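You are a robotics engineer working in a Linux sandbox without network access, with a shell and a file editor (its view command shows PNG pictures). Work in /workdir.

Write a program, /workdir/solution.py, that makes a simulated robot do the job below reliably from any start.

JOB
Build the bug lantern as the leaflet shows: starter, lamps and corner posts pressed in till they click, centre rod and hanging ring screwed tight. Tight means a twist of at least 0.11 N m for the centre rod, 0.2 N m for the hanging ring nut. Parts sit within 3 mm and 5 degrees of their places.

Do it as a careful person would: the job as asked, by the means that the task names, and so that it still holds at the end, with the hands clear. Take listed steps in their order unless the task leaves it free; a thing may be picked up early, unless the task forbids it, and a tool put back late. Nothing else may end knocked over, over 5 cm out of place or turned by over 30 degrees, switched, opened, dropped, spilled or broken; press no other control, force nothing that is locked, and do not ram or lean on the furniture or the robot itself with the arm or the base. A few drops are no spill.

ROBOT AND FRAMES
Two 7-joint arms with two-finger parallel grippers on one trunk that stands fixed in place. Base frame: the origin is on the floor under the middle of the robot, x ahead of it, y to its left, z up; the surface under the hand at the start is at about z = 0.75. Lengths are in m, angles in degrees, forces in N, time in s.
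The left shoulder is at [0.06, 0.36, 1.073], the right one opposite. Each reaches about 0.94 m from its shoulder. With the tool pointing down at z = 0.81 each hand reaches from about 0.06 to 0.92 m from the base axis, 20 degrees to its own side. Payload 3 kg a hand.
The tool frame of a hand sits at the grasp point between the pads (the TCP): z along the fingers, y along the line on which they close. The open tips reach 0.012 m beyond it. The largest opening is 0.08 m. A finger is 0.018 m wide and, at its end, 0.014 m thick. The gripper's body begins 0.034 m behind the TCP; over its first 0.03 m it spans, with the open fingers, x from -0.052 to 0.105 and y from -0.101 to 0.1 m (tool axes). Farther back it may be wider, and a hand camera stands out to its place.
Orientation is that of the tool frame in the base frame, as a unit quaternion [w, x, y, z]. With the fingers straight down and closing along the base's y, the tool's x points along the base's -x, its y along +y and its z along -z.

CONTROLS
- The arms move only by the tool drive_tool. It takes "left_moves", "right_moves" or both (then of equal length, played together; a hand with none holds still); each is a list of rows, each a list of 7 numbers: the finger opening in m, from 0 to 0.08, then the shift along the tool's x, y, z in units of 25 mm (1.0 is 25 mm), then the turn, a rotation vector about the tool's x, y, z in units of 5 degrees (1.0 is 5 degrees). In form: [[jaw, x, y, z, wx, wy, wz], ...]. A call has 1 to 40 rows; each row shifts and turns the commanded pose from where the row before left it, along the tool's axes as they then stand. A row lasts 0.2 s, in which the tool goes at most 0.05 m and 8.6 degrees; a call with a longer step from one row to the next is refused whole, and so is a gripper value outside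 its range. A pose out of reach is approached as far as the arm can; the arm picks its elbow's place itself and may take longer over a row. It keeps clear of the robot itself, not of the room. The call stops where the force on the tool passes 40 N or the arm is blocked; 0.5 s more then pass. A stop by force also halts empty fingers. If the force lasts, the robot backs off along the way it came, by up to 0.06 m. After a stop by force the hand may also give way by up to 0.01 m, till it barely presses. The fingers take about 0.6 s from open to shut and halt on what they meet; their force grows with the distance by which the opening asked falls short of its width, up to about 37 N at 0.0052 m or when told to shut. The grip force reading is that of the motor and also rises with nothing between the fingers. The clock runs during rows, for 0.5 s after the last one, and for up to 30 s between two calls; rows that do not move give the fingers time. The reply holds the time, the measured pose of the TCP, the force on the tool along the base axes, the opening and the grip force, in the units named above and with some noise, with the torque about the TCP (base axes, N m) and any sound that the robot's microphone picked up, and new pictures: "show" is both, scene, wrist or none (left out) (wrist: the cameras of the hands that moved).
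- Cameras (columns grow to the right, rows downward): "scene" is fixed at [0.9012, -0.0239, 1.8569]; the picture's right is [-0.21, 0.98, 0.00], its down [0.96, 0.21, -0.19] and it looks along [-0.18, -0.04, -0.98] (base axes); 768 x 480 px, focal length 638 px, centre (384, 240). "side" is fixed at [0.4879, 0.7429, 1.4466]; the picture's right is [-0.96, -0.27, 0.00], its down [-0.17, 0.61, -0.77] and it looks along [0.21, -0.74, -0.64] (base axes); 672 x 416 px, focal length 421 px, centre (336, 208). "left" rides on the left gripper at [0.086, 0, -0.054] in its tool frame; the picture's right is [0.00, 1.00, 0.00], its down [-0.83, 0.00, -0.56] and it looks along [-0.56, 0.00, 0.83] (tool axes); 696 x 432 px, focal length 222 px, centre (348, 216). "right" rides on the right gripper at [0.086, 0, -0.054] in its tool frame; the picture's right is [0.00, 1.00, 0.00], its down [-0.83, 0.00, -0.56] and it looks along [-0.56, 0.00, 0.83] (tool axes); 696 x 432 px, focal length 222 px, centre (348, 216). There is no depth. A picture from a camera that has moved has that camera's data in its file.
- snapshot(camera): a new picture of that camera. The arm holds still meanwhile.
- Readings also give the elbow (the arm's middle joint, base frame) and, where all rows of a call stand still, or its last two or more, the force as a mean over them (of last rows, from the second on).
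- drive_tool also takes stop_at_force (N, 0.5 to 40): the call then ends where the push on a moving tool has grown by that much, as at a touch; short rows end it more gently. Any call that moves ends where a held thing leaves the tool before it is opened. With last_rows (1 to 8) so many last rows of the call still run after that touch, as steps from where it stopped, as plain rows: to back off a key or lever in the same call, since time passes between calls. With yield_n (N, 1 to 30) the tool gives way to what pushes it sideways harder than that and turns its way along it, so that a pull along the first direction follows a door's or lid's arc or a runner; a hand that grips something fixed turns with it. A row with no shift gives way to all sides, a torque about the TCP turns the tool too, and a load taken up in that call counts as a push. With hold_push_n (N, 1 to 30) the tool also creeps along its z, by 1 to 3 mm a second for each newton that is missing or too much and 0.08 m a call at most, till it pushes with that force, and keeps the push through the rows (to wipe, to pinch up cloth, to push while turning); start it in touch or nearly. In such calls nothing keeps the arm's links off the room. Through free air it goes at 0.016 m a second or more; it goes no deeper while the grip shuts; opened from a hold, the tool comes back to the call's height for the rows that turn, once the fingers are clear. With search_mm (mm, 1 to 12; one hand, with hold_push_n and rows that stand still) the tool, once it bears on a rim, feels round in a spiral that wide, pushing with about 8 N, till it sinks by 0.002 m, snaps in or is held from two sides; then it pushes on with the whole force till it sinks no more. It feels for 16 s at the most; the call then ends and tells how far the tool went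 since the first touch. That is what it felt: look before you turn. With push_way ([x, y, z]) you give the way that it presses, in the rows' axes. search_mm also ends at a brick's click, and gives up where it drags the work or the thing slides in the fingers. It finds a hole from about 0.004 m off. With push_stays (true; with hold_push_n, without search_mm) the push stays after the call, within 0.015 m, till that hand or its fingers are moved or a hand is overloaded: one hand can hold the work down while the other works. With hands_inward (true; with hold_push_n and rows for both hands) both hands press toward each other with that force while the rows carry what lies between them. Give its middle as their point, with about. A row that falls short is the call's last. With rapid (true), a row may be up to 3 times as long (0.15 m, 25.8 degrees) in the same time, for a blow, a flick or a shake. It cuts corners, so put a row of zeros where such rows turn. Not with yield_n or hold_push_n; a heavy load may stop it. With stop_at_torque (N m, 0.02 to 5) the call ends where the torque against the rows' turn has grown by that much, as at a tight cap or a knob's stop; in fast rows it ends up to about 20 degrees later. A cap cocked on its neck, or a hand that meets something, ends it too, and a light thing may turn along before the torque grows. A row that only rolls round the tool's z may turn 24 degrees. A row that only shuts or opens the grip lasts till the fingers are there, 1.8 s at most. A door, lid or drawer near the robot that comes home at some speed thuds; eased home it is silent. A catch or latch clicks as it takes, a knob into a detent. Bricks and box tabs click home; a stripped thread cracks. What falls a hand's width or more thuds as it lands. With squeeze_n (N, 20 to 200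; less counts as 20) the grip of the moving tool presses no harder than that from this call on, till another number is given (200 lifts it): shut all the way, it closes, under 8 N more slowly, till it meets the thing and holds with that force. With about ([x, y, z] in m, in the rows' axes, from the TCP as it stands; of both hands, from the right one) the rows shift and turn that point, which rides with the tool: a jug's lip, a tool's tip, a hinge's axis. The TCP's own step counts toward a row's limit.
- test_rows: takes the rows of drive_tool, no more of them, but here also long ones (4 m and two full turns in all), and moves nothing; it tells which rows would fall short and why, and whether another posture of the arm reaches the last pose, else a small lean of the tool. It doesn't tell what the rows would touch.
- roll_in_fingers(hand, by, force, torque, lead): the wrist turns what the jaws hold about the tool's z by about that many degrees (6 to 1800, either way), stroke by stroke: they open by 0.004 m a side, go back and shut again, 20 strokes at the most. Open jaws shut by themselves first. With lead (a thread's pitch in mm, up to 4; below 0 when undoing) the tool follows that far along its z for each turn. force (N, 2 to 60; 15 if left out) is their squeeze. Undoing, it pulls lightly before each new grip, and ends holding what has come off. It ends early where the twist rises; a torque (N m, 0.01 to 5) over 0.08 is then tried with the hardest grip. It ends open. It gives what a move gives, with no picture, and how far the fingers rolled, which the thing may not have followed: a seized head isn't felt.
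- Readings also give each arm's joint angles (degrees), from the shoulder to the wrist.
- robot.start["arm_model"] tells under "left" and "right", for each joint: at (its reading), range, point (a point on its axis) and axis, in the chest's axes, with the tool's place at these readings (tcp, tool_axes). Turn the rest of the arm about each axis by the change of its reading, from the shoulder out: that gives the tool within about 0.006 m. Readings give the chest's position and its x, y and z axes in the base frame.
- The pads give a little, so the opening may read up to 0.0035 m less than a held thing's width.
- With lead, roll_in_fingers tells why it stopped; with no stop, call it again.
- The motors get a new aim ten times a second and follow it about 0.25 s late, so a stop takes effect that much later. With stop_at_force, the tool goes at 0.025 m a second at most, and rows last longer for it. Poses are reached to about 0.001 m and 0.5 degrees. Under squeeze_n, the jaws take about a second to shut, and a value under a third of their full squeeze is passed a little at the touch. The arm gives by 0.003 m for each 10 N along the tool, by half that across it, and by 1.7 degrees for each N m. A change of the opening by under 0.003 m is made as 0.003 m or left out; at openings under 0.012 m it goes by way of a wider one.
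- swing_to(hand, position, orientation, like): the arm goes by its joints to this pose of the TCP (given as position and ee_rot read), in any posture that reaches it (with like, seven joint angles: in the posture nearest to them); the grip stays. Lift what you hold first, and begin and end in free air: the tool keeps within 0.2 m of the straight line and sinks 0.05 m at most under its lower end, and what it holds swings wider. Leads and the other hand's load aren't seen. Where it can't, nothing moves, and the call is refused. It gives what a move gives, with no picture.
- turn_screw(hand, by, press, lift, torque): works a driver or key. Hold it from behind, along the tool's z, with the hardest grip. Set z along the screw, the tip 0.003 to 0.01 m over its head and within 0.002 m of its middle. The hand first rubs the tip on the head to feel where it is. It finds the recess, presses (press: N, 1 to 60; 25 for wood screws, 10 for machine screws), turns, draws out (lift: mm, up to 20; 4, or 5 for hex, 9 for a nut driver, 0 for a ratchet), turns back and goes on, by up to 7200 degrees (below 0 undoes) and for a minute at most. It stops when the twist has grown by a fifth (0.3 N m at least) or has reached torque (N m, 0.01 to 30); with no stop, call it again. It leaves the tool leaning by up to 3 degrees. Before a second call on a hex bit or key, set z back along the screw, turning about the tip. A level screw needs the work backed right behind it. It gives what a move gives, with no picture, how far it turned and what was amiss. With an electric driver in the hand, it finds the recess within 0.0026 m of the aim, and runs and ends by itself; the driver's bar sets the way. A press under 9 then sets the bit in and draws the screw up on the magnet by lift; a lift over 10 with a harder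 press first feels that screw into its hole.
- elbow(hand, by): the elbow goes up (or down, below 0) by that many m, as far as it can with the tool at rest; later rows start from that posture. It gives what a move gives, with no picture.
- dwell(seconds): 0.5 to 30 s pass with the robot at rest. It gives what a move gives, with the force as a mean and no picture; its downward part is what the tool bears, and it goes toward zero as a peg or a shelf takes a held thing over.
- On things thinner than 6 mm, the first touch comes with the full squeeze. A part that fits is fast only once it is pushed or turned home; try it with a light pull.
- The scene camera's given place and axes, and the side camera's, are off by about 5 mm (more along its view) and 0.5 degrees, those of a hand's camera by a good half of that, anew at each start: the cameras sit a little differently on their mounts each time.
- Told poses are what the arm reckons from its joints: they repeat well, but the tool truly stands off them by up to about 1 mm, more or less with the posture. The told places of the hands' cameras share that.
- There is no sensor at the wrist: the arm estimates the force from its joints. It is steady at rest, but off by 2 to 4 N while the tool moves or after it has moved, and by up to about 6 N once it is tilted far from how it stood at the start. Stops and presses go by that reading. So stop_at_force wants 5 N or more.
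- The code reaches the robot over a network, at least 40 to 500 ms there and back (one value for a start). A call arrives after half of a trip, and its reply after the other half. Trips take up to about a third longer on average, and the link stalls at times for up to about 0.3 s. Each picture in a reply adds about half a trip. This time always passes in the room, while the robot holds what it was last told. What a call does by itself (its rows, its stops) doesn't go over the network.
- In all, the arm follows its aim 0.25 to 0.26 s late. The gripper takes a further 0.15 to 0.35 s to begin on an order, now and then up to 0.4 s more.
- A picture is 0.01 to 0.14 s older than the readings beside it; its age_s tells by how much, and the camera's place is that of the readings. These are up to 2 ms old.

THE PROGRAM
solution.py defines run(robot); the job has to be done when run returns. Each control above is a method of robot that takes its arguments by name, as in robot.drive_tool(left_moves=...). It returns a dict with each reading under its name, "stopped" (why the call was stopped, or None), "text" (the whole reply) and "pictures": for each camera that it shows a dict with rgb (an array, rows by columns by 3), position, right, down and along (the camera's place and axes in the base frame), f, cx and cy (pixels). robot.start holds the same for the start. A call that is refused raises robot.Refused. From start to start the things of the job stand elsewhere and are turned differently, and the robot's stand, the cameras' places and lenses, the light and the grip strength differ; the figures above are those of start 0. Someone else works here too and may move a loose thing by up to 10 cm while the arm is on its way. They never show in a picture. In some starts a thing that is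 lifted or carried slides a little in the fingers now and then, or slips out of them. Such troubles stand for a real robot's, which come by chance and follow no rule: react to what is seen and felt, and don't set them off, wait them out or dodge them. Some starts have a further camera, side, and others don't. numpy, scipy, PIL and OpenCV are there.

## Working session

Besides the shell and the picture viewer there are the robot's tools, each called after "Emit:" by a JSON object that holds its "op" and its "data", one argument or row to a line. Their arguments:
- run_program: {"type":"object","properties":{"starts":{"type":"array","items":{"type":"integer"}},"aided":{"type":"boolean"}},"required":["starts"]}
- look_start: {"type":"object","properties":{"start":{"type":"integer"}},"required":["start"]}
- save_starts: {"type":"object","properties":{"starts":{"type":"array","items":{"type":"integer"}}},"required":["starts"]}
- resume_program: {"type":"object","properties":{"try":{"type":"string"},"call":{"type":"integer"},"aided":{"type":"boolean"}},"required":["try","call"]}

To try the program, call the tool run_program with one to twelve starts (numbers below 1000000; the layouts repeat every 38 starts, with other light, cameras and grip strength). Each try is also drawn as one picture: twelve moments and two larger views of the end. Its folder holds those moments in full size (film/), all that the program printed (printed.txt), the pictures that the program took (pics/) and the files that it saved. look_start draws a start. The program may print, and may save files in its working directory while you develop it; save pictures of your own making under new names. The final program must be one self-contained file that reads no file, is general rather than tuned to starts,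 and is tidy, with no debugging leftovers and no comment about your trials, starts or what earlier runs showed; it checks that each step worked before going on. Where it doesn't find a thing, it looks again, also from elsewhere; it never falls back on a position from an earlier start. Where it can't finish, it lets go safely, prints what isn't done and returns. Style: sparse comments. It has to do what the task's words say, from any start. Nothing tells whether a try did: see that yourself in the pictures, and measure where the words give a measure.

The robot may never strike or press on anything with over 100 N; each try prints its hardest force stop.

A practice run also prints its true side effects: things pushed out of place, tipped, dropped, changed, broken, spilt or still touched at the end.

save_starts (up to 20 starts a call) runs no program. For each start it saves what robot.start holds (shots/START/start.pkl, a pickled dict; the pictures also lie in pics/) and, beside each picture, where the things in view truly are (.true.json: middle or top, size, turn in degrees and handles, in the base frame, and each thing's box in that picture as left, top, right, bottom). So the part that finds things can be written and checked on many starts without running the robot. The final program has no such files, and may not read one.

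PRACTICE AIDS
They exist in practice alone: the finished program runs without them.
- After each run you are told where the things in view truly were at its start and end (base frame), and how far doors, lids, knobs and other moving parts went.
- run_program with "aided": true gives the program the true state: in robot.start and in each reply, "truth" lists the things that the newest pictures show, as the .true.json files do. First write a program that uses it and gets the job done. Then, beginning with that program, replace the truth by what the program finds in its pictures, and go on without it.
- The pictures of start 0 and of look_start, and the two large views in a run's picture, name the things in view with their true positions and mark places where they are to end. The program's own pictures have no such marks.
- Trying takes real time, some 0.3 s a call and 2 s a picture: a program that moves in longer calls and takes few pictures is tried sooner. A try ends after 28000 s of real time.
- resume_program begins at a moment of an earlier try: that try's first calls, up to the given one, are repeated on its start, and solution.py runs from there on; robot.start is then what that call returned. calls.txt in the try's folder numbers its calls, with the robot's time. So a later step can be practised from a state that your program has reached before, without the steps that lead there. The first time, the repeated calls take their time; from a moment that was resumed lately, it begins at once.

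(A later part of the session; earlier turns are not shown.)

```bash
cd /workdir; sed -n 271,520p src/e_plan.py
```

```text
            if abs(rim[2, 2]) > 0.2 or ((abs(x) < length / 2 - 3) & (abs(y - 1.5) < 1.2) & (abs(z - span - distance / 2) < distance / 2)).any():
                continue
            way, grips = np.r_[unit(rim[:2, 2]), 0], []
            for along, gap, aside, facing in itertools.product(np.linspace(-0.3, 0.3, 9) * length, (9, 14), (4, -4, 8, -8), (1, -1)):
                tool = pointing(apply(rim, [along, 1.5, 0]) - 14 * way, facing * way, 0) @ shift(0, aside + np.sign(aside) * gap / 2, -4)
                path = tuple(inv(start) @ shift(s * way) @ tool for s in np.linspace(0, distance + 5, 8))
                grips.append(Grip(path[0], Spot(0, 0, gap - 12, HALVES), (tool[2, 3] - TABLE) / 5, path=path, drag=(*distance * way[:2], 0)))
            grips = sorted(self.passable(hand, part, grips), key=lambda g: g.cost)[:1]
            part.put(shift(distance * way) @ start)
            onward = [g.cost for _ in grips for g in self.prospects(hand, part, self.picks(hand, part))]
            ways += [replace(g, cost=g.cost + 40 + min(onward, default=300) / 2) for g in grips]
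            part.put(start)
        return ways

    @staticmethod
    def touches(part):
        """Ways to set the fingertips on the back of a lying part: close together at its foot, or apart along it."""
        pose, shape, grips = part.pose, part.kind.shape, []
        skin, sideways = apply(pose, shape.skin), unit(np.cross(pose[:3, 2], Z))
        for (z, gap), yaw in itertools.product(((12, 4), (61, 20), (78, 20)), range(0, 360, 30)):
            askew, point, way = abs(wrap(yaw, 180)), apply(pose, [0, 0, z]), apply(turn(Z, yaw), sideways)
            if abs(pose[2, 2]) < 0.3 and z < 2 * shape.middle[2] and (gap < 10 or askew < 45):
                top = skin[np.linalg.norm((skin - point)[:, :2], axis=1) < gap / 2 + 18, 2].max()
                grips += [Grip(inv(pose) @ pointing([*(point - short * way)[:2], top + 3], way, -lean) @ shift(8.75, 0, -10),
                               Spot(0, z, gap - 12, [yaw]), 55 + short + abs(lean - 45) / 5 + askew / 45)
                          for lean in (10, 30, 45, 52) for short in (0, 4, 8)]
        return grips

    def drags(self, hand, part):
        """Ways to drag a part that lies beyond any grip to where it can be gripped, or at least toward there."""
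        start, points, skin = part.pose, skin_of(self.bodies(part)), apply(part.pose, part.kind.shape.skin[::8])
        tree = cKDTree(points[points[:, 2] > TABLE + self.floor(part, start) + 2, :2])
        least = np.minimum(3 if part.fallen else 8, tree.query(skin[:, :2])[0].min() + np.linspace(-1, 0 if part.fallen else 6, 8))
        right, left = self.tray.pose[1, 3] - 230, self.rack.pose[1, 3] + 230

        def hardship(T):
            ends = (apply(T @ start, np.outer([0.25, 1.75], part.kind.shape.middle)) - hand.arm.points[0])[:, :2]
            remote = np.maximum(np.linalg.norm(ends, axis=1), 750) - 100 * abs(unit(ends) @ (T @ start)[:2, 2])
            return remote.min() - np.minimum(tree.query(apply(T, skin)[:, :2])[0], 35).mean()

        touches, found, now = {}, [], hardship(UP)
        for touch in self.ranked(hand, self.touches(part), part):
            touches.setdefault((touch.spot.z, *touch.spot.spins), touch)
        for touch in list(touches.values())[:6]:
            tool = start @ touch.tool
            moves = RNG.uniform([-70, -90, -70], [30, 90, 70], (150, 3)) * RNG.uniform(0.4, 1, (150, 3))
            if part.fallen:
                lengths = RNG.choice([-1, 1], 75) * np.geomspace(12, 120, 75)
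                moves[::2] = moves[::2] * RNG.uniform(0, 0.6, (75, 1)) ** 3 + np.outer(lengths, [*start[:2, 2], 0])
            stages = np.array([dragged(tool, move) for move in moves])
            swept = skin @ stages[..., :2, :3].swapaxes(2, 3) + stages[..., None, :2, 3]
            clear = (tree.query(swept)[0].min(2) > least).all(1)
            clear &= abs(swept[:, -1, :, 1] - (left + right) / 2).max(1) < max(left - right, np.ptp([left, right, *skin[:, 1]])) / 2
            clear &= hand.arm.solve(stages[:, -1] @ tool, hand.arm.solve(tool[None])[0])[1] < 1
            moves, stages = moves[clear], stages[clear]
            tools = (stages[:, 1::3] @ above(tool, -3 - BEARING)).reshape(-1, 4, 4)
            costs = self.strain(hand, tools, np.full(len(tools), touch.opening), points)
            found += [(replace(touch, cost=touch.cost + cost / 2 + np.linalg.norm(move) / 40, drag=tuple(move)), T, now - hardship(T))
                      for move, T, cost in zip(moves, stages[:, -1], costs.reshape(-1, 3).max(1)) if cost < np.inf]
        ways, onward = [], self.prospects(hand, part, self.reaches(part, (18, -18))) if found else []
        onward = [g for g in onward if g.spare > 6]
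        for way, T, gain in sorted(found, key=lambda f: f[0].cost - f[2] / 3)[:30]:
            part.put(T @ start)
            ways += [replace(way, cost=way.cost + g.cost / 4) for g in self.ranked(hand, onward, part)[:1]]
            ways += [replace(way, cost=way.cost + 100 - gain / 3)] if gain > 8 else []
        part.put(start)
        return ways

    def ranked(self, hand, grips, part, stroke=0.0):
        """Those of the grips that the hand can take on the part, easiest first."""
        costs = self.strain(hand, np.reshape([g.at(part.pose) for g in grips], (-1, 4, 4)),
                            np.array([g.opening for g in grips]), skin_of(self.bodies()), stroke)
        others = skin_of(self.bodies(part))
        return sorted((replace(g, cost=g.cost + c) for g, c in zip(grips, costs)
                       if c < np.inf and room(others, g.at(part.pose), g.spot.width, 1) > 0), key=lambda g: g.cost)

    def picks(self, hand, part):
        return self.ranked(hand, self.reaches(part), part) + (self.scoops(hand, part) if part.fallen and part.kind.plate else [])

    def vacancies(self, kind, holder):
        """The free seats or slots for a part of this kind, in the holder's frame."""
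        seats = kind.seats if holder is self.base else SLOTS.get((holder.kind.name, kind.name), ())
        taken = [t.place for t in self.things if t.holder is holder and t.kind.name == kind.name]
        return [seat for seat in seats if all(np.linalg.norm((seat - T)[:2, 3]) > 12 for T in taken)]

    def placings(self, hand, part, grips, holder, seats=None):
        """For each grip, the easiest way to set the part into a free seat of the base or the rack, or None."""
        kind = part.kind
        seats = seats or [seat @ S for seat in self.vacancies(kind, holder) for S in kind.turns]
        ways = list(itertools.product(seats, (0, 4, 7) if kind.shape is GRID else (0,)))
        if not ways or not grips:
            return [None] * len(grips)
        gaps, points = np.repeat([g.release for g in grips], len(ways)), skin_of(self.bodies(part))
        poses, tools = np.array([above(holder.pose @ seat, early) for seat, early in ways]), np.array([g.tool for g in grips])
        costs = np.max([self.strain(hand, (poses @ turn(Z, -angle) @ tools[:, None]).reshape(-1, 4, 4), gaps, points, lean=kind.lean)
                        for angle in (0, FIRST_TURN)[:1 + (kind.fastening == 'screw')]], 0).reshape(len(grips), -1)
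        far_first = [-0.01, 0.04 * hand.side * (kind.shape is LAMP), 0]
        costs += [3 + early / 7 + holder.pose[:3, :3] @ seat[:3, 3] @ far_first for seat, early in ways]
        if holder is self.base:
            costs[:, poses[:, 2, 2] < 0] += 45 if kind.plate else np.inf
        if kind.fastening == 'press':
            costs += np.maximum(0, angle_between(abs(tools[:, :3, 2]), Z) - 20)[:, None] / 2
            costs[np.linalg.norm(tools[:, :2, 3], axis=1) > 7] = np.inf
        return [Placing(holder, *ways[row.argmin()], row.min()) if row.min() < np.inf else None for row in costs]

    def seatable(self, hand, part):
        """The grips from an end with which the hand can seat the part, and what that costs, easiest first."""
        grips = end_grips(part.kind)
        costs = {g: g.cost + p.cost for g, p in zip(grips, self.placings(hand, part, grips, self.base)) if p}
        return dict(sorted(costs.items(), key=lambda item: item[1])[:40])

    def prospects(self, hand, part, grips):
        """The grips, costed by what follows: a seat, the other hand, a slot, standing the part up or just turning it."""
        def cost(grip, seat, slot):
            if seat and seat.cost < 45:
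                return seat.cost
            partner = next(partners(part.kind, grip, seatable), None)
            ways = [seat and seat.cost, partner and 12 + seatable[partner], slot and 20 + slot.cost]
            if not part.kind.plate and standing(part.kind, grip, 2) is not None:
                ways.append(25)
            return min(filter(None, ways), default=50 + angle_between(grip.at(part.pose)[:3, 2], -Z) / 5 + 50 * part.kind.plate)

        astray = part.holder is None or part.pose[2, 2] < 0
        seatable = self.seatable(self.other(hand), part) if astray else {}
        seats = self.placings(hand, part, grips, self.base)
        slots = self.placings(hand, part, grips, self.rack) if astray else [None] * len(grips)
        return [replace(g, cost=g.cost + cost(g, seat, slot)) for g, seat, slot in zip(grips, seats, slots) if seat or astray]

    def meeting(self, giver):
        """The other hand's grip and the part's pose in which to hand the held part over; None if there are none."""
        taker, part, held = self.other(giver), giver.part, giver.grip.tool
        seatable, ways = self.seatable(taker, part), []
        for grip in partners(part.kind, giver.grip, seatable):
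            y, z = unit(giver.side * (grip.tool - held)[:3, 2]), -unit((grip.tool + held)[:3, 2])
            between = frame((grip.tool + held)[:3, 3] / 2, np.cross(y, z), y, z)
            ways += [(replace(grip, cost=seatable[grip]), shift(x, self.middle, TABLE + 330) @ turn(Z, yaw) @ inv(between))
                     for x in (580, 680) for yaw in (0, 25, -25)]
        if not ways:
            return None
        poses, tools, points = np.array([T for _, T in ways]), np.array([g.tool for g, _ in ways]), skin_of(self.bodies(part))
        costs = [g.cost for g, _ in ways] + sum(
            self.strain(hand, poses @ T @ shift(0, 0, -back), np.full(len(ways), 80), points) / 2
            for hand, T in ((giver, held), (taker, tools)) for back in (0, 90))
        return ways[costs.argmin()] if costs.min() < np.inf else None

    def choose_pick(self, parts):
        """The part, hand and grip that lead to a seat most easily, fallen parts first; None if there are none."""
        pairs = list(itertools.product(parts, self.hands))
        ways = [(part, hand, g) for part, hand in pairs for g in self.prospects(hand, part, self.picks(hand, part))]
        if all(g.cost > 50 for _, _, g in ways):
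            slides = self.shoves if parts[0].kind.plate else self.drags
            ways += [(part, hand, g) for part, hand in pairs if part.holder is None for g in slides(hand, part)]
        return min(ways, key=lambda way: way[2].cost - 25 * (way[0].fallen and not way[2].drag), default=None)

    def grounded(self, thing, pose, within=5.0, tilt=8.0):
        """The pose set down flat on the table or in the tray beneath it, if it is nearly so."""
        shape = thing.kind.shape
        middle = apply(pose, shape.middle)
        up = max(((pose @ S)[:3, :3] @ rest[2, :3] for rest in thing.kind.rests for S in thing.kind.turns), key=lambda up: up[2])
        if angle_between(up, Z) < tilt:
            pose = spun(pose, middle, unit(np.cross(up, Z)), angle_between(up, Z))
        in_tray = thing in self.parts and any((abs(apply(inv(t.pose), middle)[:2]) < [124, 164]).all()
                                              for t in (self.rack, self.tray) if t.known)
        drop = apply(pose, shape.skin)[:, 2].min() - TABLE - 4 * in_tray
        return above(pose, -drop * (drop < within))

    def free_places(self, hand, rest, points):
        """Poses like the given one, in every yaw, in which the hand can lay its part clear of everything, with costs."""
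        part, shape, tree = hand.part, hand.part.kind.shape, cKDTree(points[points[:, 2] > TABLE + 6, :2])
        (x, right, _), left = self.tray.pose[:3, 3], self.rack.pose[1, 3]
        sites = np.array(list(itertools.product(x + np.arange(shape.radius - 100, 200, 12), np.arange(right - 144, left + 145, 12), [TABLE])))
        far = np.maximum(np.linalg.norm((sites - hand.arm.points[0])[:, :2], axis=1) - 700, 0)
        for yaw in range(0, 360, 20):
            lying, poses = turn(Z, yaw) @ shift(-apply(rest, shape.middle)) @ rest, []
            free = tree.query(sites[:, None, :2] + apply(lying, shape.skin[::len(shape.skin) // 40])[:, :2])[0].min(1)
            merit = np.where((free > 9) & (far < 150), np.minimum(free, 45) - far / 5 + 6 * RNG.random(len(sites)), -np.inf)
            while len(poses) < 10 and merit.max() > -np.inf:
                site = sites[merit.argmax()]
                merit[np.linalg.norm(sites - site, axis=1) < 45] = -np.inf
                T = self.grounded(part, shift(site) @ lying, 100)
                fingers, body = headroom(T @ hand.grip.tool, hand.grip.release)
                poses.append(above(T, max(0, self.floor(part, T) + 2 - fingers, 8 - body)))
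            costs = self.strain(hand, np.reshape(poses, (-1, 4, 4)) @ hand.grip.tool, np.full(len(poses), hand.grip.release), points)
            yield from [(T, cost) for T, cost in zip(poses, costs) if cost < np.inf][:3]

    def laying(self, hand):
        """The pose in which to set the held part down so that it is easiest to go on from there."""
        part, points = hand.part, skin_of(self.bodies(hand.part))
        held, best = part.place, (np.inf, None)
        for rest in () if part.kind.plate else (hand.source, standing(part.kind, hand.grip, 7)):
            onward = {}
            for pose, cost in [] if rest is None else list(self.free_places(hand, rest, points)):
                part.put(self.grounded(part, pose, 100, 30))
                onward = onward or {h: self.prospects(h, part, self.reaches(part, ())) for h in self.hands}
                after = [g.cost for h in self.hands for g in self.ranked(h, onward[h], part)]
                best = min(best, (cost / 2 + min(after, default=100) + RNG.random(), pose), key=lambda way: way[0])
        part.place, part.holder = held, hand
        return best[1]

    def wrench(self, part, spot, leans, span):
        """The hand and grip for turning a started part through the span."""
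        grips = [Grip(shift(0, 0, spot.z) @ spin @ turn(Y, lean) @ turn(X, 180), spot, 0.0) for spin in spot.spins for lean in leans]
        ends, ways = part.pose @ turn(Z, -span) @ np.array([g.tool for g in grips]), []
        for hand in self.hands:
            costs = self.strain(hand, ends, np.full(len(ends), grips[0].opening), skin_of(self.bodies(part)))
            costs += apart(hand.pose, part.pose)[0] / 200
            ways += [(hand, g) for g in self.ranked(hand, [replace(g, cost=c) for g, c in zip(grips, costs)], part, span)]
        if all(g.cost == np.inf for _, g in ways):
            self.failed.clear()
            raise Setback(f'there is no way to turn the {part.kind.name}')
        return min(ways, key=lambda way: way[1].cost)

    def arm_room(self, hand, poses, joints, stance=None):
        """How far the hand and its arm stay from the other one, as that stands or at the given pose and joint angles."""
        other = self.other(hand)
        pose, angles = stance or (other.pose, other.joints)
        load = [(other.part.kind.shape, other.part.pose)] if other.part else []
        points = skin_of([(BODY, pose)] + finger_bodies(pose, other.gap) + load)[::4]
        mine, theirs = hand.arm.knuckles(joints).reshape(-1, 3), other.arm.knuckles(angles[None])[0]
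        hand_to_arm = min(room(theirs.astype(np.float32), T, 80, 100 + LINK) for T in poses) - LINK
        arm_to_arm = np.linalg.norm(mine[:, None] - theirs, axis=2).min() - 2 * LINK
        if hand.part:
            carried = skin_of([(hand.part.kind.shape, T @ hand.part.place) for T in poses])[::5]
            hand_to_arm = min(hand_to_arm, room(carried, pose, 80, 100))
        return min(hand_to_arm, arm_to_arm, cKDTree(points).query(mine)[0].min() - LINK,
                   *[room(points, T, 80, 100) for T in poses])

    def route(self, hand, goal, berth=35.0):
        """Poses that lead up, across and down to the goal, clear of everything; None if there are none."""
        points = skin_of(self.bodies(*[h.part for h in self.hands if h.part]))
        tree, load = cKDTree(points), apply(hand.part.place, hand.part.kind.shape.skin[::3]) if hand.part else np.zeros((1, 3))
        for level in max(hand.pose[2, 3], goal[2, 3]) + np.arange(0, 260, 25):
            a, b = (above(T, level - T[2, 3]) for T in (hand.pose, goal))
            first, last = hand.arm.solve(a[None], hand.joints), hand.arm.solve(b[None])
            steps = np.linspace(0, 1, 60)[:, None]
            joints = first[0] + steps * (last[0] - first[0])
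            poses = hand.arm.forward(joints)[0]
            ends = [untwist(inv(P) @ T) * (miss < 2) for P, T, miss in ((poses[0], a, first[1]), (poses[-1], b, last[1]))]
            poses = np.array([P @ twist(ends[0] + s * (ends[1] - ends[0])) for P, s in zip(poses, steps)])
            length = np.r_[0, np.cumsum([max(np.divide(apart(*pair), (44, 8))) for pair in zip(poses, poses[1:])])]
            keep = np.searchsorted(length, np.linspace(0, length[-1], int(1.25 * length[-1]) + 2) - 1e-9)
            poses, joints = poses[keep], joints[keep]
            if (tree.query(np.vstack([apply(T, load) for T in poses]), distance_upper_bound=30)[0].min() > 22
                    and tree.query(hand.arm.knuckles(joints), distance_upper_bound=LINK + 30)[0].min() > LINK + 15
                    and all(room(points, T, 80, 20) >= 20 for T in poses)):
                joints = np.vstack([joints, hand.arm.solve(goal[None], joints[-1])[0]])
                return [*poses, goal] if self.arm_room(hand, [*poses[1:], goal], joints[1:]) > berth else None
        return None
```

```bash
cd /workdir; sed -n 1,330p src/f_job.py
```

```text
# ---------------------------------------------------------------- the job

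STEPS = {'centre rod': 1, 'starter': 1, 'lamp': 2, 'wire grid': 2, 'corner post': 4, 'guard panel': 4, 'roof': 1,
         'hanging ring': 1}
AREA, TRAY_AREA, LEAFLET_AREA = (560, 1000, -600, 640), (620, 860, -500, 600), (880, 1150, -300, 400)
LOOKOUTS = ((650, 280), (800, 330), (730, 90))

# How far a part may have slid in the fingers, along and round the tool's axes: hardly, a little, a lot.
SLIDES = ([1.2, 0.4, 1.2, 0.6, 1.2, 0.6], [4, 0.7, 6, 1, 7, 1], [6, 2, 8, 6, 14, 8])


def around(pose):
    x, y = pose[:2, 3]
    return x - 150, x + 150, y - 150, y + 150


class Job(Planner):
    def __init__(self, robot):
        names = ['base', 'rack', 'tray', 'leaflet'] + [name for name, count in STEPS.items() for _ in range(count)]
        super().__init__([Hand(robot, 'left'), Hand(robot, 'right')], [Thing(KINDS[name]) for name in names])
        self.robot, self.wholes, self.shaken = robot, {}, False
        for (holder, name), slots in SLOTS.items():
            for part, slot in zip(self.all(name), slots):
                part.holder, part.place = getattr(self, holder), slot

    def all(self, name):
        return [part for part in self.parts if part.kind.name == name]

    # ------------------------------------------------------------ seeing

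    def whole(self, thing):
        """The thing's kind, with whatever stands in it as part of its shape."""
        contents = [(part.kind.shape, part.place) for part in self.parts if part.holder is thing]
        key = [place.tobytes() for _, place in contents]
        if contents and self.wholes.get(thing, (None,))[0] != key:
            self.wholes[thing] = key, replace(thing.kind, shape=joined([(thing.kind.shape, UP)] + contents))
        return self.wholes[thing][1] if contents else thing.kind.fallen if thing.fallen else thing.kind

    def look(self, hand):
        view = hand.look()
        view.blockers += self.other(hand).bodies()
        log_view(self, hand, view)  # dev
        return view

    def refit(self, thing, views):
        """Corrects the pose of a resting thing from the pictures. Returns how well it shows there."""
        pose, credit = track(self.whole(thing), thing.pose, views, self.bodies(thing))
        log_fit(self, thing, pose, credit)  # dev
        if credit > CREDIT:
            thing.put(self.grounded(thing, pose, 4, 3) if thing.fallen else pose)
        return credit

    def showing(self, part, views):
        """How well a part shows in its seat or slot."""
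        credit = max(settle(part.kind, part.pose, [view], self.bodies(part), 1.2, 1.2, 0.8)[1] for view in views)
        note('  showing', part.kind.name, '%.2f' % credit, versus(part.kind, part.pose))  # dev
        return credit

    @staticmethod
    def right_way_up(thing, pose):
        """Both ends of some parts look the same. The top is the upper end, or else the one that toppled away."""
        was = thing.pose if thing.known else pose
        toppled = (apply(pose, thing.kind.shape.middle) - was[:3, 3]) * [1, 1, 0] * (abs(was[2, 2]) > 0.7)
        thing.tumbled |= bool(abs(pose[2, 2]) < 0.7)
        return max((pose @ S for S in thing.kind.turns), key=lambda T: round(T[:3, 2] @ (was[:3, 2] + toppled / 100), 1))

    def seek(self, thing, views, region=AREA, least=CREDIT, tries=3):
        """Searches the pictures for a thing that shows better than `least`. Returns whether it was found."""
        kind, others = self.whole(thing), self.bodies(thing)
        rivals = [self.rack, self.tray] if thing in (self.rack, self.tray) else self.all(kind.name)
        taken, best = [t.pose for t in rivals if t is not thing and t.known], (None, least)
        homes = [(holder, seat) for holder in (self.base, self.rack, self.tray) if thing.fallen for seat in self.vacancies(kind, holder)]
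        hints = [holder.pose @ seat for holder, seat in homes] + ([thing.pose] if thing.fallen and thing.known else [])
        hints = [T for T in hints if region[2] < T[1, 3] < region[3]]
        for _ in range(tries):
            pose, credit = search(kind, views, region, others, taken, hints)
            if pose is not None and thing is self.base:
                A, B = sorted((pose @ S for S in HALVES), key=lambda T: thing.known and apart(T, thing.pose)[1])
                about_turn = contrast(kind.shape, A, B, views, others) < -0.25 * thing.known
                pose, credit = settle(kind, B if about_turn else A, views, others, 1)
            log_fit(self, thing, pose, credit, 'seek')  # dev
            best = (pose, credit) if credit > best[1] else best
            if best[1] > (SURE if kind.plate else GOOD + 0.05):
                break
        if best[0] is None:
            return False
        pose = self.right_way_up(thing, best[0])
        thing.put(pose if thing.fallen else self.grounded(thing, pose))
        self.refit(thing, views)
        for holder, slot in homes:
            if holder is not self.base and alike(kind, thing.pose, holder.pose @ slot, 7, 16):
                thing.holder, thing.place, thing.fallen = holder, slot, False
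        return True

    def look_from(self, hand, x, y, height=240, way=-X):
        shoulder = hand.arm.points[0][:2]
        reach = np.array([x, y]) - shoulder
        hand.jaw = hand.jaw if hand.part else 80
        self.travel(hand, pointing([*(shoulder + reach * min(1, 725 / np.linalg.norm(reach))), TABLE + height], way, 0))
        return self.look(hand)

    def look_round(self, offset=0.0):
        views = []
        for hand in self.hands:
            if not hand.part:
                views += [self.look_from(hand, x + offset, self.middle + hand.side * (y + offset)) for x, y in LOOKOUTS]
                self.park(hand)
        return views

    def survey(self):
        first = [View(self.robot.start['pictures'][hand.name], hand.camera, hand.gap) for hand in self.hands]
        for view in first:
            calibrate([view])
        if self.seek(self.base, first, tries=1):
            self.middle = self.base.pose[1, 3]
        views = self.look_round() + first
        if not self.seek(self.base, views):
            self.require(self.base)
        for hand in self.hands:
            calibrate([view for view in views if view.source is hand.camera], self.base.pose)
        self.refit(self.base, views)
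        log_mounts(self)  # dev
        roof, = self.all('roof')
        self.seek(roof, views)
        for thing in (self.rack, self.tray):
            if not self.seek(thing, views, TRAY_AREA):
                self.require(thing)
        self.middle = (self.rack.pose[1, 3] + self.tray.pose[1, 3]) / 2
        self.seek(self.leaflet, views, LEAFLET_AREA)
        loose = [roof] + self.all('lamp') + self.all('starter') + self.all('hanging ring')
        for part in [part for part in loose if not self.seek(part, views)]:
            self.find(part)

    def tune(self, hand):
        """Calibrates the hand's camera on the base, seen from all round."""
        x, y = self.base.pose[:2, 3]
        views = [self.look_from(hand, x, y, height, way) for way, height in ((-X, 190), (Y, 120), (X, 190), (-Y, 120))
                 if hand.arm.solve(pointing([x, y, TABLE + height], way, 0)[None])[1][0] < 1]
        self.confirm(self.base, views[-1:])
        calibrate(views, self.base.pose)
        log_mounts(self)  # dev
        self.park(hand)

    def look_about(self, hand, thing):
        x, y = thing.pose[:2, 3]
        stands = [(-40, -70, -X), (30, 70, -X), (-20, 20, hand.side * Y), (-20, -20, -hand.side * Y)]
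        return [self.look_from(hand, x + dx, y + dy, 240, way) for dx, dy, way in stands[:4 if thing.fallen else 2]]

    def find(self, thing, least=CREDIT):
        """Looks for a thing round its last place, and then all over the table. Returns whether it was found."""
        if thing.known:
            hand = min(self.hands, key=lambda h: (bool(h.part), h.side * (self.middle - thing.pose[1, 3])))
            if self.seek(thing, self.look_about(hand, thing), around(thing.pose), max(least, GOOD - 0.1)):
                return True
        return any(self.seek(thing, self.look_round(offset), AREA, least) for offset in (-30, 30))

    def require(self, thing):
        if not self.find(thing):
            thing.place = None if thing in self.parts else thing.place
            raise Missing(f'the {thing.kind.name} is nowhere to be seen')

    def look_again(self, part):
        """Finds a part afresh. One that stood in a slot or seat is taken to be there unless it shows elsewhere."""
        holder, place, part.fallen = part.holder, part.place, part.holder is None and part in self.parts
        self.require(holder or part)
        x, y = part.pose[:2, 3]
        if holder and self.showing(part, [self.look_from(self.hands[int(y < self.middle)], x, y, 270)]) < GOOD:
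            part.fallen = True
            if not self.find(part, GOOD) or alike(part.kind, part.pose, holder.pose @ place, 7, 10):
                part.holder, part.place, part.fallen = holder, place, False

    def confirm(self, thing, views):
        """Makes sure that a thing is still where it was seen, and finds it if it is not."""
        outer = thing.holder or thing
        before, credit = outer.pose, self.refit(outer, views)
        if credit < GOOD or (thing is not outer and self.showing(thing, views) < GOOD):
            least = max(credit + 0.05, GOOD - 0.1 if outer in self.parts else CREDIT)
            if not self.seek(outer, views, around(before), least, 1) and credit < outer.least:
                self.require(outer)
                outer.least *= 0.85 if alike(outer.kind, before, outer.pose, 3, 3) else 1
                raise Setback(f'the {outer.kind.name} was not where it had been')
        if not alike(outer.kind, before, outer.pose, 15, 15):
            raise Setback(f'the {outer.kind.name} had moved')

    def sight(self, hand, views):
        """Measures how the part lies in the fingers."""
        part, best = hand.part, (0.15, hand.part.pose, 0)
        shape, others = part.kind.shape, self.bodies(part)
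        for k, sigma in enumerate(SLIDES):
            if k < 2 or best[0] < 0.45:
                pose, quality, _ = fit(shape, hand.pose @ hand.taken, views, others, sigma, hand.pose)
                log_sight(self, hand, k, pose, quality)  # dev
                best = max(best, (quality - 0.05 * k, pose, k), key=lambda f: f[0])
        slide = untwist(inv(hand.pose) @ best[1] @ inv(hand.taken))
        slide[1::2] *= 0.35 if part.kind.plate and best[2] < 2 else 1  # the pads keep a plate in their plane
        part.place = twist(slide) @ hand.taken
        hand.taken = part.place if best[2] else hand.taken
        hand.grip = replace(hand.grip, tool=inv(part.place))

    def register(self, view, thing):
        """Corrects the view's own pose so that it shows the thing where the other hand's camera saw it."""
        seen, credit = settle(self.whole(thing), thing.pose, [view], self.bodies(thing), 1.5, 0.5)
        note('  watcher', untwist(inv(thing.pose) @ seen), round(credit, 2))  # dev
        if credit > CREDIT:
            view.tool = thing.pose @ inv(seen) @ view.tool

    def measure(self, hand, watcher, holder):
        """Measures the held part and its future holder against each other."""
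        own, *side = (self.look(h) for h in (hand, watcher) if h)
        if hand.part.kind.shape is ROOF:  # it hides the lantern from its own hand's camera
            self.sight(hand, [own])
            for view in side:
                self.register(view, hand.part)
                self.confirm(holder, [view])
        else:
            self.confirm(holder, [own])
            for view in side:
                self.register(view, holder)
            self.sight(hand, [own] + side)

    # ------------------------------------------------------------ moving

    def travel(self, hand, goal):
        path = self.route(hand, goal)
        if path is None:
            self.park(self.other(hand))
            path = self.route(hand, goal)
        if path is None:
            self.failed.append((hand, goal))
            raise Setback(f'the {hand.name} hand has no free way')
        hand.move(*path, still=2)
        if apart(hand.pose, goal)[0] > 6:
            hand.swing(goal)

    def park(self, hand):
        path = self.route(hand, pointing([500, self.middle / 2 + hand.side * 500, TABLE + 290], -X, 0), 0.0)
        if path:
            hand.move(*path)

    def watcher(self, worker, goals):
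        """Brings the other hand's camera to where it sees the lantern from the side. Returns that hand, or None."""
        hand, centre = self.other(worker), self.base.pose[:3, 3]
        ways = [apply(turn(Z, -hand.side * angle), -X) for angle in (60, 85, 35, 110)]
        stands = [pointing(centre + r * way + 200 * Z, way, 30) for r in (230, 290) for way in ways]
        work, crosswise = worker.arm.solve(np.array(goals), worker.joints)[0], unit(goals[0][:2, 1])

        def drawback(stand):
            offset = (stand[:3, 3] - centre)[:2]
            return 0.5 / (abs(unit(offset) @ crosswise) + 0.2) + np.linalg.norm(offset) / 200 + 0.3 * (apart(stand, hand.pose)[0] > 25)

        for stand in sorted(stands, key=drawback):
            joints, miss = hand.arm.solve(stand[None])
            if miss[0] < 1 and self.arm_room(worker, goals, work, (stand, joints[0])) > 35:
                if apart(stand, hand.pose)[0] < 25:
                    return hand
                path = self.route(hand, stand)
                if path:
                    hand.jaw = 80
                    hand.move(*path, still=2)
                    return hand
        self.park(hand)
        return None

    # ------------------------------------------------------------ taking

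    def hover(self, hand, part, grip):
        over = above(grip.at(part.pose), HOVER)
        hand.jaw = 80 if room(skin_of(self.bodies()), over, 80) > 8 else grip.opening
        self.travel(hand, over)
        return self.look(hand)

    def approach(self, hand, part, grip):
        log_pick(self, hand, part, grip)  # dev
        views = [self.hover(hand, part, grip)]
        if part.holder is None and track(self.whole(part), part.pose, views, self.bodies(part))[1] < GOOD + 0.05:
            views = self.look_about(hand, part) + [self.hover(hand, part, grip)]
        self.confirm(part, views)

    @staticmethod
    def shut_on(hand, grip):
        """Shuts the jaws. Returns whether they stand as far apart as the part is wide."""
        with contextlib.suppress(Setback):
            hand.open(0)
        width = grip.spot.width
        return max(0.55 * width, width - 4.2) < hand.gap < width + 1.8 + abs(grip.skew) / 6 + 6 * bool(grip.path)

    @staticmethod
    def take(hand, part, grip, goal):
        error = twist(untwist(inv(hand.pose) @ goal) * [1, 0, 1, 0, 1, 0])
        hand.source, hand.taken = part.pose, error @ inv(grip.tool)
        hand.part, hand.grip = part, Grip(inv(hand.taken), grip.spot, 0.0)
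        part.place, part.holder, part.fallen = hand.taken, hand, False

    def seize(self, hand, part, grip):
        goal, name = grip.at(part.pose), part.kind.name
        if not self.ranked(hand, [grip], part):
            raise Setback(f'the {name} lies otherwise than it seemed to')
        self.failed.append((hand, goal))
        if hand.falls_short([above(goal, 45), goal]):
            raise Setback(f'the {name} is out of reach')
        hand.open(grip.opening)
        hand.move(above(goal, 45))
        arrived = hand.lower(goal, 0, 2.5, 8) < 2.5
        if arrived and grip.path:
            *path, goal = (part.pose @ T for T in grip.path[1:])
            hand.move(*path, goal, stride=6)
        if not (arrived and self.shut_on(hand, grip)):
            note('bad grip', hand.jaw, hand.gap)  # dev
            hand.open(grip.opening)
            hand.lift(HOVER)
            self.look_again(part)
            raise Setback(f'the jaws missed the {name}')
        self.failed.pop()
        self.take(hand, part, grip, goal)

    def hand_over(self, giver, grip, pose):
        taker, part, back = self.other(giver), giver.part, shift(0, 0, -90)
        note('HAND OVER', part.kind.name, giver.name, grip_text(grip), brief(pose))  # dev
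        self.travel(giver, pose @ giver.grip.tool)
        self.sight(giver, [self.look(giver)])
        taker.jaw, path = 80, self.route(taker, part.pose @ grip.tool @ back, 15)
        self.failed.append((taker, pose @ grip.tool))
        if path is None:
            raise Setback(f'the {taker.name} hand has no free way')
        taker.move(*path, still=2)
        self.sight(giver, [self.look(giver), self.look(taker)])
        goal = part.pose @ grip.tool
        if not apart_on(part.kind, giver.grip, grip):
```

```bash
cd /workdir; sed -n 331,650p src/f_job.py
```

```text
            raise Setback(f'the {part.kind.name} has shifted in the fingers')
        taker.open(grip.opening)
        taker.move(goal @ shift(0, 0, -35))
        if taker.move(goal, stop_at_force=10) or not self.shut_on(taker, grip):
            taker.open(grip.opening)
            taker.move(goal @ back)
            raise Setback(f'the {taker.name} hand missed the {part.kind.name}')
        self.failed.pop()
        self.take(taker, part, grip, goal)
        taker.source, giver.part = giver.source, None
        giver.open(giver.grip.opening)
        giver.move(giver.pose @ back)
        self.park(giver)

    def drag(self, hand, part, grip):
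        goal = grip.at(part.pose)
        stages = dragged(goal, grip.drag)
        hand.open(grip.opening)
        hand.move(above(goal, 45 if grip.path else 20))
        if not grip.path:
            hand.lower(goal, 12, 0)
            pressing = above(hand.pose, -BEARING)
            hand.move(pressing, *[T @ pressing for T in stages], stride=5)
            hand.move(shift(-30 * unit(hand.pose[:2, 2]), 70) @ hand.pose)
        elif hand.lower(goal, 0, 2.5, 8) < 2.5:
            hand.move(part.pose @ grip.path[-1], stop_at_force=12)
            hand.move(shift(-4 * unit(np.array(grip.drag))) @ hand.pose)
            hand.lift(70)
        else:
            hand.lift(70)
            self.failed.append((hand, goal))
        part.put(stages[-1] @ part.pose)
        note('DRAGGED', np.round(grip.drag), versus(part.kind, part.pose))  # dev
        self.require(part)

    def let_go(self, hand, holder=None):
        hand.part.put(hand.part.pose, holder)
        hand.part = None
        hand.open(hand.grip.release)

    def lay_down(self, hand):
        """Moves the held part to a resting place from which it is easier to take."""
        part = hand.part
        hand.lift(max(0, 30 + self.floor(part, hand.source) - self.floor(part, part.pose)))
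        self.sight(hand, [self.look(hand)])
        pose = self.laying(hand)
        if pose is None:
            self.failed.clear()
            raise Setback(f'there is no place to lay the {part.kind.name}')
        goal = pose @ hand.grip.tool
        note('LAY', part.kind.name, brief(pose))  # dev
        self.travel(hand, above(goal, 25))
        self.sight(hand, [self.look(hand)])
        goal = pose @ hand.grip.tool
        hand.move(above(goal, 12))
        hand.lower(goal, 0, 3)
        self.let_go(hand)
        part.put(self.grounded(part, pose, 100, 30))
        hand.open(hand.grip.opening)
        hand.lift(60)
        self.require(part)

    # ------------------------------------------------------------ fitting

    def line_up(self, hand, watcher, placing):
        """Brings the held part just over its seat. Returns the tool's pose for letting go."""
        part = hand.part
        for _ in range(3):
            self.measure(hand, watcher, placing.holder)
            goal = above(placing.holder.pose @ placing.seat, placing.early) @ inv(part.place)
            if not self.placings(hand, part, [hand.grip], placing.holder, [placing.seat])[0]:
                raise Setback(f'the {part.kind.name} has shifted in the fingers')
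            sideways, angle = np.linalg.norm((goal - hand.pose)[:2, 3]), apart(goal, hand.pose)[1]
            note('  line up', (goal - hand.pose)[:3, 3], round(angle, 1))  # dev
            over = above(goal, part.kind.depth + 8 - placing.early)
            hand.move(over, still=2)
            if max(apart(over, hand.pose)) > 3:
                self.failed.append((hand, goal))
                raise Setback(f'the seat of the {part.kind.name} is out of reach')
            if sideways < 2.5 and angle < 2:
                break
        return goal

    @staticmethod
    def enter(hand, goal, placing, fastening):
        """Lowers the held part into its seat and makes it fast there. Returns whether that worked."""
        part, clicks, idle = hand.part, hand.clicks, hand.force
        beyond, slack = 0 if placing.early else 3, 5 if fastening == 'press' else min(2.7, 0.55 * part.kind.depth)
        short = hand.lower(goal, beyond, slack)
        note('  lowered', round(short, 1))  # dev
        if short > slack and hand.clicks == clicks:
            hand.feel()
            short = hand.lower(above(hand.pose, (goal - hand.pose)[2, 3]), beyond, slack)
            note('  felt', round(short, 1), (hand.pose - goal)[:2, 3])  # dev
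        if short > slack:
            return False
        if fastening == 'press':
            hand.press(clicks, idle)
            note('  pressed', hand.clicks - clicks)  # dev
            return hand.clicks > clicks or hand.tug()
        if fastening == 'screw':
            hand.move(*[spun(above(hand.pose, -1), part.pose[:3, 3], Z, -a) for a in np.linspace(0, FIRST_TURN, 13)])
        return True

    def turn_over(self, hand):
        """Takes the held part's other end to be its foot."""
        hand.part.place = hand.taken = hand.part.place @ hand.part.kind.turns[-1]
        hand.grip = replace(hand.grip, tool=inv(hand.taken))
        self.failed.clear()

    def insert(self, hand, placing):
        part, kind, holder = hand.part, hand.part.kind, placing.holder
        fastening = kind.fastening if holder is self.base else 'loose'
        end = placing.seat @ turn(Z, -FIRST_TURN * (fastening == 'screw'))
        goals = [holder.pose @ seat @ inv(part.place) for seat in (placing.seat, end)]
        log_placing(self, hand, placing)  # dev
        self.travel(hand, above(goals[0], kind.depth + 20))
        watcher = self.watcher(hand, goals) if holder is self.base else None
        for attempt in range(3):
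            goal = self.line_up(hand, watcher, placing)
            if self.enter(hand, goal, placing, fastening):
                break
            hand.lift(max(8, (goal - hand.pose)[2, 3] + kind.depth + 8))
        else:
            self.failed.append((hand, goal))
            if kind.shape is POST and part.tumbled:
                self.turn_over(hand)
            raise Setback(f'the {kind.name} does not go in')
        self.let_go(hand, holder)
        part.place, part.turned, part.twists = end, FIRST_TURN, ()
        hand.lift(45)
        if self.showing(part, [self.look(h) for h in (hand, watcher) if h]) < CREDIT:
            self.look_again(part)
        part.done = part.holder is self.base and fastening != 'screw'
        note('DONE' if part.holder is self.base else 'BACK', kind.name)  # dev

    def centre_on(self, hand, part):
        """Looks at the lantern from the opposite side as well, so that the camera's errors cancel out."""
        first = self.base.pose
        hand.roll(STROKE)
        self.confirm(part, [self.look(hand)])
        hand.roll(-STROKE)
        note('  two sides', (first - self.base.pose)[:3, 3])  # dev
        self.base.put(shift((first - self.base.pose)[:3, 3] / 2) @ self.base.pose)

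    def run_down(self, hand, part):
        """Turns the held part stroke by stroke until it is nearly home."""
        while True:
            angle = min(STROKE, FREE_RUN - part.turned)
            part.turned += angle
            hand.roll(angle)
            if part.turned >= FREE_RUN:
                return
            part.put(part.pose, self.base)
            hand.open(16 if part.kind.shape is ROD else 44)
            hand.drive([np.r_[0, 0, PITCH * STROKE / 360, 0, 0, 0]])
            hand.roll(-STROKE)
            hand.open(0)
            part.put(part.pose, hand)

    @staticmethod
    def snug(hand, part, span):
        """Turns the held part on in small steps. The twist is what the torque drops by as the jaws open."""
        for _ in range(int(span / NUDGE)):
            hand.open(0)
            part.turned += NUDGE
            hand.move(spun(hand.pose, hand.pose[:3, 3], Z, -NUDGE), still=2)
            held = hand.torque[2]
            hand.open(hand.grip.release)
            part.twists += (held - hand.torque[2],)
            note('  TWIST', part.turned, round(part.twists[-1], 2), dev_turns())  # dev
            if part.tight:
                part.done = True
                return

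    def tighten(self, part):
        """Screws a started part on. The rod's tip is too thin for the last turn, so that is done at its hub."""
        running, (top, hub, *_) = part.turned < FREE_RUN, part.kind.spots
        if running:
            spot, leans, span = top, [0], STROKE
        elif part.kind.shape is ROD:
            spot, leans, span = hub, [45, -45, 52, -52], 3 * NUDGE
        else:
            spot, leans, span = top, [0], 6 * NUDGE
        hand, grip = self.wrench(part, spot, leans, span)
        self.park(self.other(hand))
        self.approach(hand, part, grip)
        if running:
            self.centre_on(hand, part)
        self.seize(hand, part, grip)
        try:
            if running:
                self.run_down(hand, part)
            else:
                self.snug(hand, part, span)
        finally:
            self.let_go(hand, self.base)
            part.place = above(part.kind.seats[0], -min(THREAD, PITCH * part.turned / 360)) @ turn(Z, yaw_of(part.place))
            hand.lift(45)

    def draw_in_base(self):
        """Slides the base to the near end of the gap between the trays, where both hands reach all of it."""
        middle = (self.rack.pose[:3, 3] + self.tray.pose[:3, 3]) / 2
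        pose = self.base.pose
        goal = shift(middle[0] - 55, middle[1], pose[2, 3]) @ turn(Z, 90 * round(yaw_of(pose) / 90))
        ways = [(hand, g) for hand in self.hands if np.linalg.norm((goal - pose)[:2, 3]) > 20 for g in self.picks(hand, self.base)]
        if not ways:
            return
        hand, grip = min(ways, key=lambda way: way[1].cost)
        self.approach(hand, self.base, grip)
        self.seize(hand, self.base, grip)
        end = goal @ inv(self.base.place)
        try:
            hand.move(shift((hand.pose - end)[0, 3], 0, 0) @ end, end, stride=12)
        finally:
            self.let_go(hand)
            self.base.put(self.grounded(self.base, self.base.pose))
            hand.lift(60)
        self.confirm(self.base, [self.look(hand)])

    def put_in(self, hand, holder):
        """Sets the held part into the base or the rack. Returns whether there was a way to."""
        placing, = self.placings(hand, hand.part, [hand.grip], holder)
        if placing:
            self.insert(hand, placing)
        return bool(placing)

    def carry_on(self, hand):
        """Fits the held part, or moves it on to where it is easier to take."""
        if not self.put_in(hand, self.base):
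            meeting = self.meeting(hand)
            if meeting:
                self.hand_over(hand, *meeting)
            elif not self.put_in(hand, self.rack):
                self.lay_down(hand)

    def advance(self, name):
        """Takes the next step toward fitting the parts of this name."""
        parts = [part for part in self.all(name) if not part.done]
        for hand in self.hands:
            if hand.part:
                return self.carry_on(hand)
        if parts[0].holder is self.base:
            return self.tighten(parts[0])
        if not any(part.known for part in parts):
            self.require(parts[0])
        way = self.choose_pick([part for part in parts if part.known])
        if way is None:
            self.failed.clear()
            for part in [part for part in parts if part.holder is None] or parts[:1]:
                self.look_again(part)
            raise Setback(f'there is no way to take the {name}')
        part, hand, grip = way
        self.approach(hand, part, grip)
        (self.drag if grip.drag else self.seize)(hand, part, grip)

    def take_stock(self):
        """After a setback: looks for what has left the fingers."""
        for hand in self.hands:
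            hand.drive([], 2)
            part = hand.part
            if part and hand.gap < 1.2:
                part.put(part.pose)
                hand.part, part.fallen = None, True
                hand.open(30)
                self.require(part)

    def persist(self, step, done=lambda: True, setbacks=14):
        for _ in range(40):
            try:
                if self.shaken:
                    self.take_stock()
                    self.shaken = False
                step()
                if done():
                    return
            except (Setback, self.robot.Refused) as setback:
                note(f'SETBACK: {setback}')  # dev
                self.shaken, setbacks = True, setbacks - (4 if isinstance(setback, Missing) else 1)
                if setbacks <= 0:
                    raise
        raise Setback('a step does not come to an end')

    def build(self):
        self.persist(self.survey, setbacks=6)
        self.persist(self.draw_in_base)
        for hand in self.hands:
            self.persist(lambda: self.tune(hand))
        for name, count in STEPS.items():
            self.persist(self.draw_in_base)
            for left in reversed(range(count)):
                self.persist(lambda: self.advance(name), lambda: sum(not part.done for part in self.all(name)) <= left)

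    def withdraw(self):
        for hand in self.hands:
            with contextlib.suppress(Setback, self.robot.Refused):
                if hand.part and not self.put_in(hand, self.rack):
                    self.lay_down(hand)
            with contextlib.suppress(Setback, self.robot.Refused):
                if hand.part:
                    hand.lower(above(hand.pose, TABLE + 15 - hand.pose[2, 3]), 0, 3)
                    self.let_go(hand)
                self.park(hand)


def run(robot):
    job = Job(robot)
    try:
        job.build()
    except (Setback, robot.Refused) as setback:
        undone = [part.kind.name for part in job.parts if not part.done]
        print(f'Stopped: {setback}. Not fitted: {", ".join(undone)}.')
    job.withdraw()
```

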